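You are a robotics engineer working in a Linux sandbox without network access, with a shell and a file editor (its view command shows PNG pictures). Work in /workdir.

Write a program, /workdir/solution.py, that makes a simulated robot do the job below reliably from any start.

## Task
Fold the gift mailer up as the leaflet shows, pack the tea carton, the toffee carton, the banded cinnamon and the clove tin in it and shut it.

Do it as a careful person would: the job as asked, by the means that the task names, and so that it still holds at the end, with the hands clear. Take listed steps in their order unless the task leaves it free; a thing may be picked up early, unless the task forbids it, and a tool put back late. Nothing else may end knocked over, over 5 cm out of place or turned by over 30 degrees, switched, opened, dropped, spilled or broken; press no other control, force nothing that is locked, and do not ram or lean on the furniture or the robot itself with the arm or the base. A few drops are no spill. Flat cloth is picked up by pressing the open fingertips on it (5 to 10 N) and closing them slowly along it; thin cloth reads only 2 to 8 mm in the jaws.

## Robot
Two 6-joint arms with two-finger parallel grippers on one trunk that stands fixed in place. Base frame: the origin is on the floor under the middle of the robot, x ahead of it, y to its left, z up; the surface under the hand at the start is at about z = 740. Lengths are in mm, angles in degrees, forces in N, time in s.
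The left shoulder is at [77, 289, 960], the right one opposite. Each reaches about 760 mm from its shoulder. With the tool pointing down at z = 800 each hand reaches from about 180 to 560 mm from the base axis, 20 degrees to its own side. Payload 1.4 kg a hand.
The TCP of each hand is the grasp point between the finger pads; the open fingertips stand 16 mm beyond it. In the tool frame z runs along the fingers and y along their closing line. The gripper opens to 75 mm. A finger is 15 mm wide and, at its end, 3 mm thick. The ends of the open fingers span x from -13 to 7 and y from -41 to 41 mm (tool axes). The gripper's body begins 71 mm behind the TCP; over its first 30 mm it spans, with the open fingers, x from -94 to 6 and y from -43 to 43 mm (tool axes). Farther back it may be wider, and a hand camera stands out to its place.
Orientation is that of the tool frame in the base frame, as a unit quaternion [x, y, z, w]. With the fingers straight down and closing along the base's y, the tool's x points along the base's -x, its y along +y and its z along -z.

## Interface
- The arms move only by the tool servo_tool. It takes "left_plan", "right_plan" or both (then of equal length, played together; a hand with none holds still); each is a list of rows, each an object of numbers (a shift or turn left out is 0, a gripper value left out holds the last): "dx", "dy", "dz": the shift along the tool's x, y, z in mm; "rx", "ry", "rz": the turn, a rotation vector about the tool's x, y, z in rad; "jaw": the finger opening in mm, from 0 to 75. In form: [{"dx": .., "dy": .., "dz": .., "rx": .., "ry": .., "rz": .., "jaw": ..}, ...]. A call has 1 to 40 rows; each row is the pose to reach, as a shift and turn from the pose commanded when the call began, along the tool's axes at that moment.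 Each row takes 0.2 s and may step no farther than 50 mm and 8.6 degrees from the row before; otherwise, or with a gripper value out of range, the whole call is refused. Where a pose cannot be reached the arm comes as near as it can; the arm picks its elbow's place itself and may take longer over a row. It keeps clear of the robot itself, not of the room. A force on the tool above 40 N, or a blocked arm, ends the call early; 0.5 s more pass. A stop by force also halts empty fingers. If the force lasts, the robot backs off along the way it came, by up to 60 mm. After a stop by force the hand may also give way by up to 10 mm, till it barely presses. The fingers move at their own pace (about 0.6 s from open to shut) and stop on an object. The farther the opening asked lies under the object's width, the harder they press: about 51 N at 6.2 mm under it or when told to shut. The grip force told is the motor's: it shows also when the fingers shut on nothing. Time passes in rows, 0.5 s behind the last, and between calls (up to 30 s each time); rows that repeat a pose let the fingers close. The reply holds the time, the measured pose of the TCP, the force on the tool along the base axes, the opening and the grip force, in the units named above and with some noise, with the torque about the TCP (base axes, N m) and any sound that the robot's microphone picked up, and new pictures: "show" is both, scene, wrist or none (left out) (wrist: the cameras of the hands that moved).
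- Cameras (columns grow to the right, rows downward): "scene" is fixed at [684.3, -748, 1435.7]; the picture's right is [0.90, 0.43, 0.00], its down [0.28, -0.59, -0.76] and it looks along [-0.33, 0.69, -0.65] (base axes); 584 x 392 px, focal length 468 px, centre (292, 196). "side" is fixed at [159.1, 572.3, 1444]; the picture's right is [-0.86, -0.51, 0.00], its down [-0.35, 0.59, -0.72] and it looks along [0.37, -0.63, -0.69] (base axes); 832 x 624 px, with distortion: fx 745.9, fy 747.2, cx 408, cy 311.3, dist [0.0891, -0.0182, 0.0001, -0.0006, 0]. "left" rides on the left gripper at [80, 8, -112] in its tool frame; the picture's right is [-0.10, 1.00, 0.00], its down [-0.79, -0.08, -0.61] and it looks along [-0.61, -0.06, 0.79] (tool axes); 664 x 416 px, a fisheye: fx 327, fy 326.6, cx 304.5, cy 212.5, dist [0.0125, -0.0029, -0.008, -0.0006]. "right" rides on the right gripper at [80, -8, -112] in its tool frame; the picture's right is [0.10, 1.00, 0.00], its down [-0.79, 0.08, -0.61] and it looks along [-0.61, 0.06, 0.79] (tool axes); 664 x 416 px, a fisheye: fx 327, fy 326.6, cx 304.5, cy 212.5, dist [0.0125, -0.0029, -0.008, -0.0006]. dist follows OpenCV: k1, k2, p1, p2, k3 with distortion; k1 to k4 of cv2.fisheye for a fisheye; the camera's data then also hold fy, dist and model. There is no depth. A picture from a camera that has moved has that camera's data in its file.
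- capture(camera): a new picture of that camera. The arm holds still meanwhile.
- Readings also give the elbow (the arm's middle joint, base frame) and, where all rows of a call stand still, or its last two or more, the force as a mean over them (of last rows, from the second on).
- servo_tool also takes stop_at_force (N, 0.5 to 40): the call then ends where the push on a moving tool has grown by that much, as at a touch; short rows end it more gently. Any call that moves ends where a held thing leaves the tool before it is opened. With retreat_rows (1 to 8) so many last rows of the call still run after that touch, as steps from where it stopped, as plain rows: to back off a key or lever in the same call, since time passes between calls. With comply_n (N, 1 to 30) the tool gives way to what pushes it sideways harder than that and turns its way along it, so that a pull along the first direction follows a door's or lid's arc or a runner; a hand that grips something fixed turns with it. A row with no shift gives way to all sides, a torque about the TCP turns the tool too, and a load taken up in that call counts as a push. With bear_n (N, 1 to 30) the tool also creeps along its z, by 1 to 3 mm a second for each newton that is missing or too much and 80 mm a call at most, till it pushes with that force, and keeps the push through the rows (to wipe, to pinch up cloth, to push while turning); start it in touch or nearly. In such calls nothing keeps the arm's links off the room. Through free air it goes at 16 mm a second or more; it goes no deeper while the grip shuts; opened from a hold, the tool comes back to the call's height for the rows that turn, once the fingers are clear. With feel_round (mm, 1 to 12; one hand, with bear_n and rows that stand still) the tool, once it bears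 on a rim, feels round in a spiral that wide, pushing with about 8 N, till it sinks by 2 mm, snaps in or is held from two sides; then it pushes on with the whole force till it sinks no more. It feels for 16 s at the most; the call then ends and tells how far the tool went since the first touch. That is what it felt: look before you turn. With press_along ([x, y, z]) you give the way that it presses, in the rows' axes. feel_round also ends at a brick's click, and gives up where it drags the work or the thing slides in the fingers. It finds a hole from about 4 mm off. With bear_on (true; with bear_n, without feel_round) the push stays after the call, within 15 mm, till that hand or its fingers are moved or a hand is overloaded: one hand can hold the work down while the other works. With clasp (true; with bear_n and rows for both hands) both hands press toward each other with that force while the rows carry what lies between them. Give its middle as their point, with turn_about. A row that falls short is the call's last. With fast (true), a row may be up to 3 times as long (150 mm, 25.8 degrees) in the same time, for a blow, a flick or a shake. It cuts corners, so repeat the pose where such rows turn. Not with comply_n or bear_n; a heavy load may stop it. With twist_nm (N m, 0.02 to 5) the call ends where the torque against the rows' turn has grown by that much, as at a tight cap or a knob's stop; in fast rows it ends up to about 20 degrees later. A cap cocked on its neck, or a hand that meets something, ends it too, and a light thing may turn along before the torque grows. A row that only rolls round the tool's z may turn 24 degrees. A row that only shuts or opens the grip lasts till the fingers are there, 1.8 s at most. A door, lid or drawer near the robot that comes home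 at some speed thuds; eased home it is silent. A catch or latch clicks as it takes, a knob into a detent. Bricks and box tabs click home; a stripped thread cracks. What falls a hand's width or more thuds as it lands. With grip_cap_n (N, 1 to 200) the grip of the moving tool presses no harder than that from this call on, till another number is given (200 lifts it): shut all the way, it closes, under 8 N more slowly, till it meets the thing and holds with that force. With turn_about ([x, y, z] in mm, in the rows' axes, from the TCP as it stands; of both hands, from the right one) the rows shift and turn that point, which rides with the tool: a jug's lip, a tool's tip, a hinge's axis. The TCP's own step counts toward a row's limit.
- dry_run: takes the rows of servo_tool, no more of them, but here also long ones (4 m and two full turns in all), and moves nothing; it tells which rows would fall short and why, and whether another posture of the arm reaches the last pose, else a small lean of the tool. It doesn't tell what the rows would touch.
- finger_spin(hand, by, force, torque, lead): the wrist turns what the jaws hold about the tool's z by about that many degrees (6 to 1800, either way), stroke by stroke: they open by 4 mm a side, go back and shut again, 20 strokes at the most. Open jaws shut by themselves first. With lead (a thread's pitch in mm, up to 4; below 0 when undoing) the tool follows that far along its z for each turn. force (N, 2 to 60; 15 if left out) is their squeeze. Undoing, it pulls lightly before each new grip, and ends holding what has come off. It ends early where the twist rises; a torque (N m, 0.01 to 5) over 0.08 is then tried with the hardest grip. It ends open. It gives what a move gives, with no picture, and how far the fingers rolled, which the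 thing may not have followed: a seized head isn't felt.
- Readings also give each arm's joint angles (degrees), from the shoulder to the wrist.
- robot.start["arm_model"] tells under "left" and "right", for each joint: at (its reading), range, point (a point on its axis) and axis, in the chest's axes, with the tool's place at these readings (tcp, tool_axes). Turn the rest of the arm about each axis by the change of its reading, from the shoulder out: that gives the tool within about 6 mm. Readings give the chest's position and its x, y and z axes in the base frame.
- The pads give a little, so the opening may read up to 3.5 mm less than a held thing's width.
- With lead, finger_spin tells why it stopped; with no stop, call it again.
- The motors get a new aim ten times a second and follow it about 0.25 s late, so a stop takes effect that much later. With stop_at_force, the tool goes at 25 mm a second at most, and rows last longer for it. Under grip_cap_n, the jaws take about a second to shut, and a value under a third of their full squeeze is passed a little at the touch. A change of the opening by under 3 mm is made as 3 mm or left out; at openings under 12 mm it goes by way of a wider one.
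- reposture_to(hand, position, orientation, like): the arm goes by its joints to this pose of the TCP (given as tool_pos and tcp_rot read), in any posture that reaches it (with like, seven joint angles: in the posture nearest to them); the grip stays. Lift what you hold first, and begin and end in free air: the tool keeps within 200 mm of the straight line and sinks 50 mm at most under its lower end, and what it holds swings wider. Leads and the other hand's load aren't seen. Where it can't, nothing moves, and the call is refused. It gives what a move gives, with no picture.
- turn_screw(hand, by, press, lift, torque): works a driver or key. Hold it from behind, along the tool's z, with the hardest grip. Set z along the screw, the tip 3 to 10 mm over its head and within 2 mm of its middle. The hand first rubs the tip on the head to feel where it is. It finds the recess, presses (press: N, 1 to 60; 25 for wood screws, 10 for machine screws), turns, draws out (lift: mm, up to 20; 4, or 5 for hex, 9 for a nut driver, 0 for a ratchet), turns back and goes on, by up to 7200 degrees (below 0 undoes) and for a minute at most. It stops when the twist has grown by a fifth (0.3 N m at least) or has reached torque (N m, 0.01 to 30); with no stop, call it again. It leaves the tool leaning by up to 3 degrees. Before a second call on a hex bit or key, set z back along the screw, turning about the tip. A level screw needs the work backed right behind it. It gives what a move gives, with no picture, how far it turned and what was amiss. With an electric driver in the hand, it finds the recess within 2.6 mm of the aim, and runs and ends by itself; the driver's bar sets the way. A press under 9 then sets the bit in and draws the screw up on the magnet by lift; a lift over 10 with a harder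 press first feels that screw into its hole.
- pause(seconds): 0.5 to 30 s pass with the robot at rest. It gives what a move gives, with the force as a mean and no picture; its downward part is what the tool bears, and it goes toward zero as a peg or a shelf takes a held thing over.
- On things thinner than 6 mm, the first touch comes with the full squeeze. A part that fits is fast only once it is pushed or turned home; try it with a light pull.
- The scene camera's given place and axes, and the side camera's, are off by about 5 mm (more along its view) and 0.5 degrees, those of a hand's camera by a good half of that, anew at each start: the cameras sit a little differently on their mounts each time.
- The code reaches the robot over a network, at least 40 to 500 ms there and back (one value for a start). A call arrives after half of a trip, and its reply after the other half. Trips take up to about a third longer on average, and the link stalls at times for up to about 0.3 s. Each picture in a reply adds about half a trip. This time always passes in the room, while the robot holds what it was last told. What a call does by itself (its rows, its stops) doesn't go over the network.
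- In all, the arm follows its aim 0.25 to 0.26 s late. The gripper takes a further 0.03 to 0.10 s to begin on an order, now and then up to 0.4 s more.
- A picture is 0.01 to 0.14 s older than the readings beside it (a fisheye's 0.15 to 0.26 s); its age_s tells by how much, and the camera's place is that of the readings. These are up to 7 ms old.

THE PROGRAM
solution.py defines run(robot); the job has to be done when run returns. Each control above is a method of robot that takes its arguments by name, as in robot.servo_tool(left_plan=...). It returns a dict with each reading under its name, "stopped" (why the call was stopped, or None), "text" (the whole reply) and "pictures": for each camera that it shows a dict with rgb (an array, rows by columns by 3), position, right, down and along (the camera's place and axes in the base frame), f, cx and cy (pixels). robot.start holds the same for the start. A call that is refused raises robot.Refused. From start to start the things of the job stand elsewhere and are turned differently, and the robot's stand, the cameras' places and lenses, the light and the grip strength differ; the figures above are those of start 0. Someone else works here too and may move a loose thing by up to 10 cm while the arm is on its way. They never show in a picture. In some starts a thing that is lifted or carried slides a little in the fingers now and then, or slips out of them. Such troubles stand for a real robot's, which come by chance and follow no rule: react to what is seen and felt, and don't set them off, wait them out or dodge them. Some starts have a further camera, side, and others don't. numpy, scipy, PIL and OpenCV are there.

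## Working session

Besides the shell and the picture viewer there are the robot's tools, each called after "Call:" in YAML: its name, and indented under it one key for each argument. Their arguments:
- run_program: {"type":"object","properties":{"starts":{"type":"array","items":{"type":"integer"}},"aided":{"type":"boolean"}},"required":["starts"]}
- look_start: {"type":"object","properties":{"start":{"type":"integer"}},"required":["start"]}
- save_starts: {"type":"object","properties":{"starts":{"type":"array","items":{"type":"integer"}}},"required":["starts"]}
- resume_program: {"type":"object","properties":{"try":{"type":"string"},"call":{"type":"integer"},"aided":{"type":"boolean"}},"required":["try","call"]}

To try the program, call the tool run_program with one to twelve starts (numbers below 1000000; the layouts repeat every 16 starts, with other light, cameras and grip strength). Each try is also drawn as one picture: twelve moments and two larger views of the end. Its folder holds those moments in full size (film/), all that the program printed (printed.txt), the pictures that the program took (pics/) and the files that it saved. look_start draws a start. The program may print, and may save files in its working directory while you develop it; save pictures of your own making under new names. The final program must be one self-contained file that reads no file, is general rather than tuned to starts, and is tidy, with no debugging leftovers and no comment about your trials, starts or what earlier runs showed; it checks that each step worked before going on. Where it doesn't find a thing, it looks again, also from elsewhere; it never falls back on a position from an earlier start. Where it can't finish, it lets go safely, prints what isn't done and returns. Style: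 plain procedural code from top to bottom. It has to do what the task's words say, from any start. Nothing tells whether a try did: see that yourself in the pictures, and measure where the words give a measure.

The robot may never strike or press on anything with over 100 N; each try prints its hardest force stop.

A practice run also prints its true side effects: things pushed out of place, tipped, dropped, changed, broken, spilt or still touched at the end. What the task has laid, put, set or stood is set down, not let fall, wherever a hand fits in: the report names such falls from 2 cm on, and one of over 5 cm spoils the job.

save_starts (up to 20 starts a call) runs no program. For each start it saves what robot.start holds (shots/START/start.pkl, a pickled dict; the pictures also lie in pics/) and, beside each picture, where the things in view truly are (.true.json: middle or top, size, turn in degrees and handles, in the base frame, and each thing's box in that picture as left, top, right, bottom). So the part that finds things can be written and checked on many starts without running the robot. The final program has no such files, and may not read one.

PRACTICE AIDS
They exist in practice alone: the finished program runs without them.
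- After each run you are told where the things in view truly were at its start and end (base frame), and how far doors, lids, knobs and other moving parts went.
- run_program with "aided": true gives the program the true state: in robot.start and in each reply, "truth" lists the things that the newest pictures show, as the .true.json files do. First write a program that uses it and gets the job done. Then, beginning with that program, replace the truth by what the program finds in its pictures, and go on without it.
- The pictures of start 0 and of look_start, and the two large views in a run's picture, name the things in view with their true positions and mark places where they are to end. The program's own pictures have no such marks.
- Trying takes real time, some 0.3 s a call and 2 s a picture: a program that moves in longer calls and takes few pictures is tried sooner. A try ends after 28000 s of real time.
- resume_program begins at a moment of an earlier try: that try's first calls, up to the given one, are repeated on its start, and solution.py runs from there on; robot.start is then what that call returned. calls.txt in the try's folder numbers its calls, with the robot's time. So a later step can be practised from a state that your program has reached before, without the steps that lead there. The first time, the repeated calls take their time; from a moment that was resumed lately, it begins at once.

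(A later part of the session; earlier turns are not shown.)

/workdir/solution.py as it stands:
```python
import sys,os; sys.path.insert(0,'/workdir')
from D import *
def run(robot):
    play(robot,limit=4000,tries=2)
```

```bash
cd /workdir; ls; wc -l parts/*; cat D.py; cat build.py
```

```text
D.py
F.py
L.py
V.py
__pycache__
build.py
dev.py
kin.py
last.sh
lg.sh
lib0.py
log.txt
parts
pics
runs
s0.pkl
shots
show.py
sm.sh
solution.py
start0
  206 parts/10_model.py
  313 parts/20_see.py
  111 parts/25_find.py
  245 parts/30_move.py
   73 parts/35_goods.py
  260 parts/40_arrange.py
  315 parts/50_fold.py
   38 parts/60_pack.py
   84 parts/70_shut.py
  190 parts/80_steps.py
   16 parts/90_run.py
 1851 total
# dev harness: wraps the robot, logs, checks clearances, saves state
import glob,pickle,signal,time,os
for _f in sorted(glob.glob('/workdir/parts/[0-8]*.py')):exec(compile(open(_f).read(),_f,'exec'))
from scipy.ndimage import distance_transform_edt
from scipy.spatial import cKDTree
np.set_printoptions(precision=1,suppress=True,linewidth=200)
LOG=open('log.txt','w');T={};N={'calls':0,'pics':0,'clock':0}
def say(*a):print(*a,file=LOG,flush=True)
ALIAS={'front':'front wall','back':'back wall','tuck':'tuck flap','outer':'outer wall','top':'wall top','inner':'inner wall','wing':'lid wing'}
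def tname(n):return 'gift mailer '+' '.join(n.split()[:-1]+[ALIAS.get(n.split()[-1],n.split()[-1])])
def short(n):return n if ' ' not in n else ''.join(w[0] for w in n.split())
def truth(est=False):
    if 'gift mailer' not in T:return 'est '+str(belief['values'][:3])+' '.join(f"{short(n)}={belief['values'][i]:.0f}" for n,i in CREASE.items() if abs(belief['values'][i])>1.5)
    m=T['gift mailer'];v=belief['values']
    s=f"[{m['centre'][0]:.0f} {m['centre'][1]:.0f} {wrap(m['yaw']+90):.0f}"+(f" t{m['tilt']}" if m['tilt'] else '')+']'+(str(v[:3]) if est else '')
    b=T.get(tname('back'))
    for n in('left back ear','right back ear'):
        t=T.get(tname(n))
        if t and t['n']==N['calls'] and not(b and b['n']==N['calls']) and t['centre'][2]>745:
            p=turn(Z,-wrap(m['yaw']+90))@(np.array(t['centre'])-m['centre']);o=(np.sin(np.radians(t['now']))*26);c=np.array([56.5-p[0],p[2]])
            b=T[tname('back')]=dict(n=N['calls'],now=wrap(180-np.degrees(np.arctan2(c[1],c[0])+np.arctan2(o,30.5))))
    for n,i in CREASE.items():
        t=T.get(tname(n))
        if t and (abs(t['now'])>1.5 or est and abs(v[i])>1.5):s+=f" {short(n)}={t['now']:.0f}"+('' if t['n']==N['calls'] else '?')+(f"/{v[i]:.0f}" if est else '')
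    return s
def local(p):return turn(Z,-belief['values'][2])@(p-at(0,0,0))
def push(h,pt=TIP):
    a=arms[h];p,R,ps,ax=forward(h,a['read']);J=np.cross(ax,p+R@pt-ps)/1000;w=1/(FRICTION*STIFFNESS)
    return turn(Z,-belief['values'][2])@np.linalg.lstsq(J*w[:,None],(a['sent']-a['read']-.7*a['way']*FRICTION)*STIFFNESS*w,rcond=None)[0]
def rep(tag,h=None,pt=TIP):
    say(tag,*([h[0],local(where(h,pt)[0]),'F',push(h,pt),'w',arms[h]['width']] if h else []),truth())
DIST=[distance_transform_edt(np.pad(BLANK[::2,::2]!=k,100,constant_values=True)).astype(np.float32) for k in range(len(NAMES))]
def cloud(h,q,jaw):
    P=[]
    for d in np.arange(0,88,7.):
        x0=np.interp(d,[0,56,66,87],[-8,-55,-85,-94]);t=np.interp(d,[0,25,76,87],[2.5,5,24,5])
        for x in np.linspace(x0,6,int((6-x0)/10)+2):
            P+=[(x,s*(jaw/2+y),16-d,0,d>20) for s in(1,-1) for y in(0,t)]
    P+=[(x,y,z,0,2) for x in np.linspace(-94,6,9) for y in np.linspace(-43,43,8) for z in(-71,-101)]
    P+=[(-44,0,z,33,2) for z in(-110,-130,-150,-170)]+[(90,8*SIDE[h],-122,22,3)]+[(x,0,-135,7,3) for x in(0,20,40,60)]+[(x,y,-106,4,2) for x in(-60,-44,-28) for y in(-47,47)]
    P=np.array(P,float);p,R,ps,ax,_=true_tool(h,q,belief['values']);W=np.c_[p+P[:,:3]@R.T,P[:,3:]]
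    for a,b,r in((5,3,36),(3,2,32)):W=np.r_[W,[np.r_[ps[a]+(ps[b]-ps[a])*t,r,4] for t in np.linspace(0,1,5 if a==5 else 9)]]
    f=unit(np.cross(ax[3],ps[4]-ps[3]))*SIDE[h]*-1*(1 if h=='right' else -1)
    f=f*np.sign(f@forward(h,np.r_[q[:4],90,0])[1][:,0])*-1
    for t in(45,65,85):
        for a in range(0,360,45):W=np.r_[W,[np.r_[ps[4]+f*t+26*(np.cos(a/57.3)*ax[3]+np.sin(a/57.3)*np.cross(f,ax[3])),5,5]]]
    return W
PART=['tip','finger','body','cam','arm','motor']
def clearance(h,q,jaw,values=None):
    W=cloud(h,q,jaw);W=W[W[:,4]>0];rots,sh=panel_frames(belief['values'] if values is None else values);out=[]
    for k,n in enumerate(NAMES):
        f=(W[:,:3]-sh[k])@rots[k];c=np.clip(np.round(f[:,:2]+400),0,799).astype(int)
        d=np.hypot(DIST[k][c[:,1],c[:,0]],f[:,2])-W[:,3]-1.4;i=d.argmin();out.append((d[i],PART[int(W[i,4])],n))
    d=W[:,2]-W[:,3]-TABLE;i=d.argmin();out.append((d[i],PART[int(W[i,4])],'table'))
    d=np.hypot(np.maximum(W[:,0]-130,0),np.maximum(np.abs(W[:,2]-878)-15,0))-W[:,3];i=d.argmin();out.append((d[i],PART[int(W[i,4])],'plate'))
    return out
def apart(ql,qr):
    a,b=cloud('left',ql,arms['left']['jaw']),cloud('right',qr,arms['right']['jaw'])
    return (np.linalg.norm(a[:,None,:3]-b[None,:,:3],axis=2)-a[:,None,3]-b[None,:,3]).min()
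class Wrap:
    def __init__(s,r):s.r=r;s.start=r.start;s.Refused=r.Refused;s.note(r.start)
    def note(s,r):
        N['clock']=r.get('clock',N['clock'])
        for t in r.get('truth',[]):T[t['name']]=dict(t,n=N['calls'])
        return r
    def __getattr__(s,k):
        def f(**kw):
            r=getattr(s.r,k)(**kw);N['calls']+=1
            big={h[0]:(r[h+'_force'],np.round(arms[h]['force']).tolist()) for h in SIDE if h+'_force' in r and np.linalg.norm(r[h+'_force'])>N.get('big',32)}
            if big:say('      force',k[:5],big)
            if 'left the tool' in (r['stopped'] or ''):say('   (lost)')
            elif r['stopped'] or 'short' in r['text']:say('!!',k,r['stopped'],' | '.join(l for l in r['text'].split('\n') if not l.startswith(('left_','right_','chest','clock')))[:500])
            if 'short' in r['text']:
                import traceback;say('   in',[f.name for f in traceback.extract_stack()[-7:-1]],*[(h,'sent',arms[h]['sent'],'plan',arms[h]['planned'],'read',r.get(h+'_joint angles'),kw[h+'_plan'][0]) for h in SIDE if h+'_plan' in kw])
            for l in r['text'].split('\n'):
                if 'sound' in l or 'click' in l or 'heard' in l:say('   ~~',l[:200])
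            if r['stopped'] and 'left the tool' not in r['stopped']:
                for h in SIDE:
                    if h+'_joint angles' in r:
                        q=np.delete(np.array(r[h+'_joint angles'],float),2);p,R=true_tool(h,q,belief['values'])[:2];say('   at',h,local(p+R@TIP),'q',q,'F',r[h+'_force'],[(round(c[0]),)+c[1:] for c in sorted(clearance(h,q,arms[h]['width']))[:3]])
            return s.note(r)
        return f
def begin(robot,state=None,limit=900):
    signal.alarm(limit)
    if state:
        st=pickle.load(open(state if state[0]=='/' else glob.glob(f'/workdir/runs/{state}.pkl')[0],'rb'))
        arms.update(st[0]);belief.update(st[1]);T.update(st[2]);N.update(st[3])
        if len(st)>4 and 'room' in globals():room.update(st[4])
    robot=Wrap(robot)
    for a in arms.values():a.setdefault('unsure',False)
    if not state:
        start_belief()
        for h in SIDE:arms[h]=dict(jaw=75.,unsure=False)
        note_readings(robot.start)
        for h in SIDE:rest_where_read(h)
    return robot
def save(name):
    pickle.dump((arms,belief,T,N,globals().get('room',{})),open(name+'.pkl','wb'));say('SAVED',name,'call',N['calls'],'t',N['clock'],truth(True))
def overlay(view,reach=3):
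    v=belief['values'];cam=true_camera(view,v);im=(255*(view['rgb'][...,::-1]/255.)**.8).astype(np.uint8).copy()
    pn,p,a,fr=visible_edges(v,cam[0])
    for q in project(view,cam,p):cv2.circle(im,tuple(np.int32(q*4+.5)),2,(0,0,255),-1,shift=2)
    pn,p,a,ms,ns,sc=match_edges(view,v,reach)
    for q,m in zip(project(view,cam,p),ms*sc):cv2.circle(im,tuple(np.int32(q*4+.5)),3,(0,255,0) if abs(m)<1.2 else (0,255,255),-1,shift=2)
    return im
_fit=fit_views
def fit_views(views,*a,**k):
    st=pickle.dumps((belief,arms,T));r=_fit(views,*a,**k)
    for v in views:
        if 'id' not in v:
            N['pics']+=1;v['id']=N['pics']
            pickle.dump(({k:w for k,w in v.items() if k not in('hue','light','card','table','kind')},st),open(f"v{v['id']:03d}.pk",'wb'))
        cv2.imwrite(f"o{v['id']:03d}_{v['name']}.jpg",overlay(v))
    say('  fit',[f"{v['id']}{v['name'][:2]}" for v in views],r[0],round(r[1],2),f'mis {misfit(views):.3f}',truth(True));return r
def from_truth():
    m=T['gift mailer'];assume(PLACE,[*m['centre'][:2],wrap(m['yaw']+90)],np.array([3,3,1]))

_move=move
def move(robot,hand,*a,**k):
    _move(robot,hand,*a,**k)
    if N.get('verbose',1):rep('   mv '+str(local(a[-1][0])),hand,k.get('point',TIP))
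def jd(h):
    a=arms[h];say('      dq',h[0],np.round(a['sent']-a['read']-.7*a['way']*FRICTION,2),'tau',np.round(100*(a['sent']-a['read']-.7*a['way']*FRICTION)*STIFFNESS),'q',a['read'])

def peek(robot,cam,tag=''):
    v=photograph(robot,cam);rep(tag,cam if cam in SIDE else None);return v
def tell(*names):
    for n,i in CREASE.items():
        t=T.get(tname(n))
        if t and t['n']>=N['calls']-3 and (not names or n in names or short(n) in names):assume(i,t['now'],2.)

def dbg(robot,h,tag,out):
    if not N.get('dbg'):return
    photograph(robot,h);R=where(h)[1]
    say(tag,'in',local(where(h,fingertip(R,-out,arms[h]['width']))[0]),'out',local(where(h,fingertip(R,out,arms[h]['width']))[0]),'w',arms[h]['width'],'F',push(h),truth())

def goods():say('   goods',{n[:3]:(local(np.array(T[n]['centre'])).round().astype(int).tolist(),round(wrap(T[n]['yaw']-belief['values'][2],180)),T[n]['tilt']) for n in GOODS if n in T})
def play(robot,state=None,first=None,last=None,limit=3000,verbose=0,dbg=0,**opts):
    robot=begin(robot,state,limit);N.pop('tries',0);N.update(opts);N['verbose']=verbose;N['dbg']=dbg
    names=[s.__name__ for s in STEPS]
    try:
        for s in STEPS[names.index(first) if first else 0:names.index(last)+1 if last else None]:
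            s(robot);save(s.__name__)
        say('DONE')
    except Trouble as e:
        say('TROUBLE',e);photograph(robot,'scene');say(truth(True))
import glob,re,sys
src=''.join(open(f).read() for f in sorted(glob.glob('/workdir/parts/*.py')))
src=re.sub(r'(?m)^ *(say|rep|peek|dbg|save|goods|jd|tell)\(.*\n','',src)
compile(src,'s','exec')
open(sys.argv[1] if len(sys.argv)>1 else '/workdir/solution.py','w').write(src)
print(len(src.splitlines()),'lines; long:',[i+1 for i,l in enumerate(src.splitlines()) if len(l)>100])
```

```bash
cd /workdir; cat parts/00* parts/30_move.py parts/35_goods.py
```

```text
# ------------------------------------------------------------------ moving
# The joints are soft, so a push is made by commanding each joint as much
# beyond its place as its spring needs to give the torque.

STIFFNESS = np.radians([80, 80, 80, 10, 10, 10.0])
FRICTION = np.array([0.3, 0.85, 0.5, 0.55, 0.35, 0.45]) + BACKLASH
TIP = np.array([-1.5, 0, 16])
NO_FORCE = np.zeros(3)
sounds = set()


class Trouble(Exception):
    """A step could not be done as planned."""


def note_readings(reply):
    sounds.update(re.findall(r"\w+", " ".join(re.findall(r"heard:(.*)", reply["text"]))))
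    for hand, arm in arms.items():
        if hand + "_joint angles" in reply:
            arm["read"] = np.delete(np.array(reply[hand + "_joint angles"], float), 2)
        if hand + "_grip_width" in reply:
            arm["width"] = reply[hand + "_grip_width"]


def rest_where_read(hand):
    arm = arms[hand]
    arm.update(sent=arm["read"], planned=arm["read"], way=np.zeros(6), force=NO_FORCE,
               torque=np.zeros(6))


def take_up_command(robot, hand):
    """Give an arm in free air its command outright, as a move that fell short leaves it unknown."""
    joints, arms[hand]["unsure"] = arms[hand]["sent"], False
    position, rot = forward(hand, joints)[:2]
    note_readings(robot.reposture_to(
        hand=hand, position=position.tolist(), like=np.insert(joints, 2, 0).tolist(),
        orientation=Rotation.from_matrix(rot).as_quat().tolist()))


def aim(along, camera_side):
    """Tool axes with the fingers along one way and the hand's camera toward another."""
    z = unit(along)
    x = unit(camera_side - z * dot(camera_side, z))
    return np.c_[x, np.cross(z, x), z]


def where(hand, point=TIP, which="read"):
    """The place of a point of the tool, and the tool's axes."""
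    arm = arms[hand]
    joints = arm[which] - (arm["way"] * BACKLASH if which == "read" else 0)
    position, rot = true_tool(hand, joints, belief["values"])[:2]
    return position + rot @ point, rot


def solve(hand, place, rot, point=TIP):
    """The joint readings that bring a point of the tool to a place, and the room left."""
    goal = position = place - rot @ point
    asked = rot
    for _ in range(3):
        got, got_rot = true_tool(hand, inverse(hand, position, asked)[0], belief["values"])[:2]
        position, asked = position + goal - got, rot @ got_rot.T @ asked
    return inverse(hand, position, asked)


def reach(hand, place, rot, point=TIP):
    """The joints for a pose; at the end of the arm's range the fingers point a little outward."""
    axis = unit(np.cross(rot[:, 2], (place - forward(hand, JOINT_ZERO)[2][0]) * (1, 1, 0)))
    for pitch in range(0, 31, 2):
        joints, room = solve(hand, place, turn(axis, pitch) @ rot, point)
        if room > 3:
            return joints
    raise Trouble(f"the {hand} hand cannot reach {np.round(place)}")


def command(hand, joints, force=NO_FORCE, point=TIP):
    """What to send so that the arm rests at these joints and pushes with this force."""
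    arm = arms[hand]
    position, rot, pivots, axes = forward(hand, joints)
    torque = np.cross(axes, position + rot @ point - pivots) @ force / 1000
    way = np.clip(arm["way"] + (joints - arm["planned"]) / 0.1, -1, 1)
    arm.update(planned=joints, way=way, force=force, torque=torque)
    return np.clip(joints + way * FRICTION + torque / STIFFNESS, JOINT_LOW + 0.5, JOINT_HIGH - 0.5)


def path(hand, *stops, point=TIP, step=25):
    """Commands for straight moves through stops of (place, axes) or (place, axes, force)."""
    legs = []
    place, rot = where(hand, point, "planned")
    force = arms[hand]["force"]
    for stop in stops:
        goal, goal_rot, goal_force = (*stop, NO_FORCE)[:3]
        swing = Rotation.from_matrix(goal_rot @ rot.T).as_rotvec()
        count = 1 + int(max(np.linalg.norm(goal - place) / step, np.linalg.norm(swing) / 0.09,
                            np.linalg.norm(goal_force - force) / 2.5))
        for part in np.arange(1, count + 1) / count:
            joints = reach(hand, place + (goal - place) * part,
                           Rotation.from_rotvec(swing * part).as_matrix() @ rot, point)
            legs.append((joints, force + (goal_force - force) * part))
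        place, rot, force = goal, goal_rot, goal_force
    return [command(hand, joints, force, point) for joints, force in legs]


def swing_path(hand, joints):
    """Commands that take the arm by its joints to another posture."""
    start = arms[hand]["planned"]
    count = 1 + int(np.abs(joints - start).max() / 6)
    return [command(hand, start + (joints - start) * part)
            for part in np.arange(1, count + 1) / count]


def gap(hand, start, end):
    """The shift and turn between two commands, along the tool's axes at the first."""
    (a, a_rot), (b, b_rot) = forward(hand, start)[:2], forward(hand, end)[:2]
    return np.r_[a_rot.T @ (b - a), Rotation.from_matrix(a_rot.T @ b_rot).as_rotvec()]


def short_rows(plans):
    """The hands' commands side by side, with rows put in between where a step is too long."""
    rows = [{hand: arms[hand]["sent"] for hand in plans}]
    for number in range(max(len(plan) for plan in plans.values())):
        last = rows[-1]
        row = {hand: plan[min(number, len(plan) - 1)] for hand, plan in plans.items()}
        gaps = np.array([gap(hand, last[hand], row[hand]) for hand in plans])
        parts = 1 + int(max(np.linalg.norm(gaps[:, :3], axis=1).max() / 42,
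                            np.linalg.norm(gaps[:, 3:], axis=1).max() / 0.135))
        rows += [{hand: last[hand] + (row[hand] - last[hand]) * (part + 1) / parts
                  for hand in plans} for part in range(parts)]
    return rows[1:]


def send(robot, plans, jaws=None, settle=1, patience=5, **options):
    """Play the hands' commands together.

    Card that yields between the fingers reads as a thing lost from them, and a light knock as
    a load. Any stop slackens both arms, so they take up their commands again, gently, as often
    as patience allows; after a load, only once.
    """
    moving, rows = list(plans), short_rows(plans)
    rows += rows[-1:] * settle
    for hand, jaw in (jaws or {}).items():
        arms[hand]["jaw"] = jaw
    while rows:
        calls = {hand + "_plan": [
            dict(zip(("dx", "dy", "dz", "rx", "ry", "rz"),
                     gap(hand, arms[hand]["sent"], row[hand]).tolist()), jaw=float(arms[hand]["jaw"]))
            for row in rows[:40]] for hand in rows[0]}
        reply = robot.servo_tool(**calls, **options)
        note_readings(reply)
        stop = re.search(r"row (\d+) \((\w+) hand\)(.*left the tool)?", reply["stopped"] or "")
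        short = re.search(r"out of reach.*?row (\d+).*?short by (\S+) mm and (\S+)", reply["text"])
        cost = 1 if stop and (stop[3] or stop[2] not in moving) else 3
        if stop and patience >= cost:
            patience -= cost
            rest = rows[min(int(stop[1]), 40, len(rows)) - 1:]
            plans = {hand: [row.get(hand, arm["sent"]) for row in rest] for hand, arm in arms.items()}
            for hand, arm in arms.items():
                arm["sent"] = arm["read"]
                plans[hand][:1] = np.linspace(arm["read"], plans[hand][0], 6)[1:]
            rows = short_rows(plans)
        elif reply["stopped"] or short and max(float(short[2]), float(short[3])) > 4.5:
            for hand in arms if reply["stopped"] else rows[0]:
                rest_where_read(hand)
            raise Trouble(f"a move ended early ({reply['stopped'] or 'out of reach'})")
        else:
            played = int(short[1]) if short else 40
            for hand, joints in rows[:played][-1].items():
                arms[hand]["sent"] = joints
                arms[hand]["unsure"] |= bool(short)
            rows = rows[played:]


def move(robot, hand, *stops, point=TIP, step=25, jaw=None, **options):
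    jaws = None if jaw is None else {hand: jaw}
    send(robot, {hand: path(hand, *stops, point=point, step=step)}, jaws, **options)


def travel(robot, hand, place, rot, point=TIP, **options):
    """Go straight to a place, turning the tool the way that the wrist's range allows."""
    start, joints = where(hand, point, "planned")[0], arms[hand]["planned"]
    change = reach(hand, place, rot, point) - joints
    stops = [(start + (place - start) * part,
              true_tool(hand, joints + change * part, belief["values"])[1])
             for part in np.linspace(0, 1, 2 + int(np.abs(change).max() / 25))[1:]]
    move(robot, hand, *stops, point=point, step=35, **options)


def follow(robot, hand, stops, point=TIP, most=8):
    """Go through stops of (place, axes, force, opening), making up for each lag by more force."""
    extra = NO_FORCE
    for place, rot, force, jaw in stops:
        move(robot, hand, (place, rot, force + extra), point=point, step=12, jaw=jaw)
        position, rot, pivots, axes = forward(hand, arms[hand]["read"])
        lever = np.cross(axes, position + rot @ point - pivots)
        give = lever.T @ (lever / STIFFNESS[:, None]) * np.radians(1) / 1000
        extra = extra + 0.7 * np.linalg.solve(give, place - where(hand, point)[0])
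        extra *= min(1, most / np.linalg.norm(extra))


def set_jaws(robot, hand, jaw, cap=200):
    send(robot, {hand: [arms[hand]["sent"]] * 5}, {hand: jaw}, grip_cap_n=cap)
    return arms[hand]["width"]


def at(x, y, z):
    """A place in the mailer's axes, z counted from the table."""
    return np.r_[belief["values"][:2], TABLE] + toward(x, y, z)


def toward(x, y, z):
    return turn(Z, belief["values"][2]) @ (x, y, z)


def on(panel, point, angles=None):
    """Where a point of the flat blank is now, or would be with some creases at other angles."""
    values = belief["values"].copy()
    for crease, angle in (angles or {}).items():
        values[CREASE[crease]] = angle
    rots, shifts = panel_frames(values)
    return rots[NAMES.index(panel)] @ point + shifts[NAMES.index(panel)]


def tool(along, camera_side):
    """Tool axes from two ways in the mailer's axes."""
    return aim(toward(*along), toward(*camera_side))


def fingertip(rot, way, jaw):
    """The tip, in the tool's axes, of the finger that stands farther along a way."""
    return TIP + Y * np.sign(rot[:, 1] @ way) * (jaw / 2 + 1.2)


def photograph(robot, name):
    reply = robot.capture(camera=name)
    note_readings(reply)
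    return take_view(name, reply["pictures"][name])


def look(robot, *names, reaches=(12, 6, 4, 3, 3)):
    views = [photograph(robot, name) for name in names]
    for name in set(names) & set(SIDE):
        assume(PLAY[name], 0, JOINT_PLAY)
    fit_views(views, reaches)
    return views


# ---------------------------------------------------------- handling goods

GRIP = np.array([-4, 0, 8])
PITCH = 36
BULGES = np.array([(86, 0, -118), (-94, 43, -86), (-94, -43, -86), (0, 22, 16), (0, -22, 16)])


def holding(pitch=PITCH, roll=0):
    """The tool's axes in those of a good that it grips across its width."""
    return turn(X, roll) @ turn(Y, -pitch) @ TOOL_DOWN


def grip_at(pose, hold, lift=0):
    return pose[:3] + (15 + lift) * Z, turn(Z, pose[3]) @ hold


def leeway(hand, place, rot, point=TIP):
    """How much room a pose leaves to the joints' limits, the trunk and the leaflet."""
    joints, spare = solve(hand, place, rot, point)
    position, rot = forward(hand, joints)[:2]
    bulges = position + BULGES @ rot.T
    return min(spare, np.maximum(bulges[:, 0] - TRUNK, bulges[:, 2] - 925).min(),
               charted(room["clear"], bulges[:3]).min() - 25)


def choose_grip(hand, name, pose, holds):
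    """The good's pose, turned as its symmetry allows, and the first hold within reach."""
    poses = [pose + (0, 0, 0, spin) for spin in range(0, 360, 15 if name == "clove tin" else 180)]
    for hold in holds:
        rooms = [min(leeway(hand, *grip_at(turned, hold, lift), GRIP) for lift in (0, 80))
                 for turned in poses]
        if max(rooms) > 10:
            return poses[np.argmax(rooms)], hold
    return None


def take(robot, hand, name, holds):
    """Look at a good from close above and grip it; its pose and the hold, or None."""
    width = GOODS[name][1]
    for _ in range(3):
        grip = choose_grip(hand, name, room[name], holds)
        if grip is None:
            return None
        pose, hold = grip
        travel(robot, hand, *grip_at(pose, hold, 80), GRIP, jaw=75, settle=2)
        seen = find_good([photograph(robot, hand)], name, pose[2] - TABLE, pose[:3])
        if seen is None:
            return None
        room[name] = seen
        say('seen',name,seen,T.get(name,{}).get('centre'),T.get(name,{}).get('yaw'))
        change = np.r_[seen[:3] - pose[:3], wrap(seen[3] - pose[3], 180) * (name != "clove tin")]
        pose = pose + change
        if np.abs(change).max() > 20 or leeway(hand, *grip_at(pose, hold), GRIP) < 8:
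            continue
        move(robot, hand, grip_at(pose, hold, 24), point=GRIP, step=18, jaw=min(width + 28, 75))
        move(robot, hand, grip_at(pose, hold), point=GRIP, step=5)
        if abs(set_jaws(robot, hand, 0, cap=10) - width) < 6:
            rep('held',hand,GRIP)
            return pose, hold
        rep('missed',hand,GRIP)
        set_jaws(robot, hand, 75)
        move(robot, hand, grip_at(pose, hold, 80), point=GRIP)
    return None


def set_down(robot, hand, name, pose, hold):
    move(robot, hand, grip_at(pose, hold, 16), point=GRIP, step=12, settle=2, patience=0)
    move(robot, hand, grip_at(pose, hold, -1), point=GRIP, step=5, settle=2, patience=0)
    set_jaws(robot, hand, GOODS[name][1] + 8)
    room[name] = pose
    move(robot, hand, grip_at(pose, hold, 25), point=GRIP, step=10, settle=0)cat: 'parts/00*': No such file or directory
```

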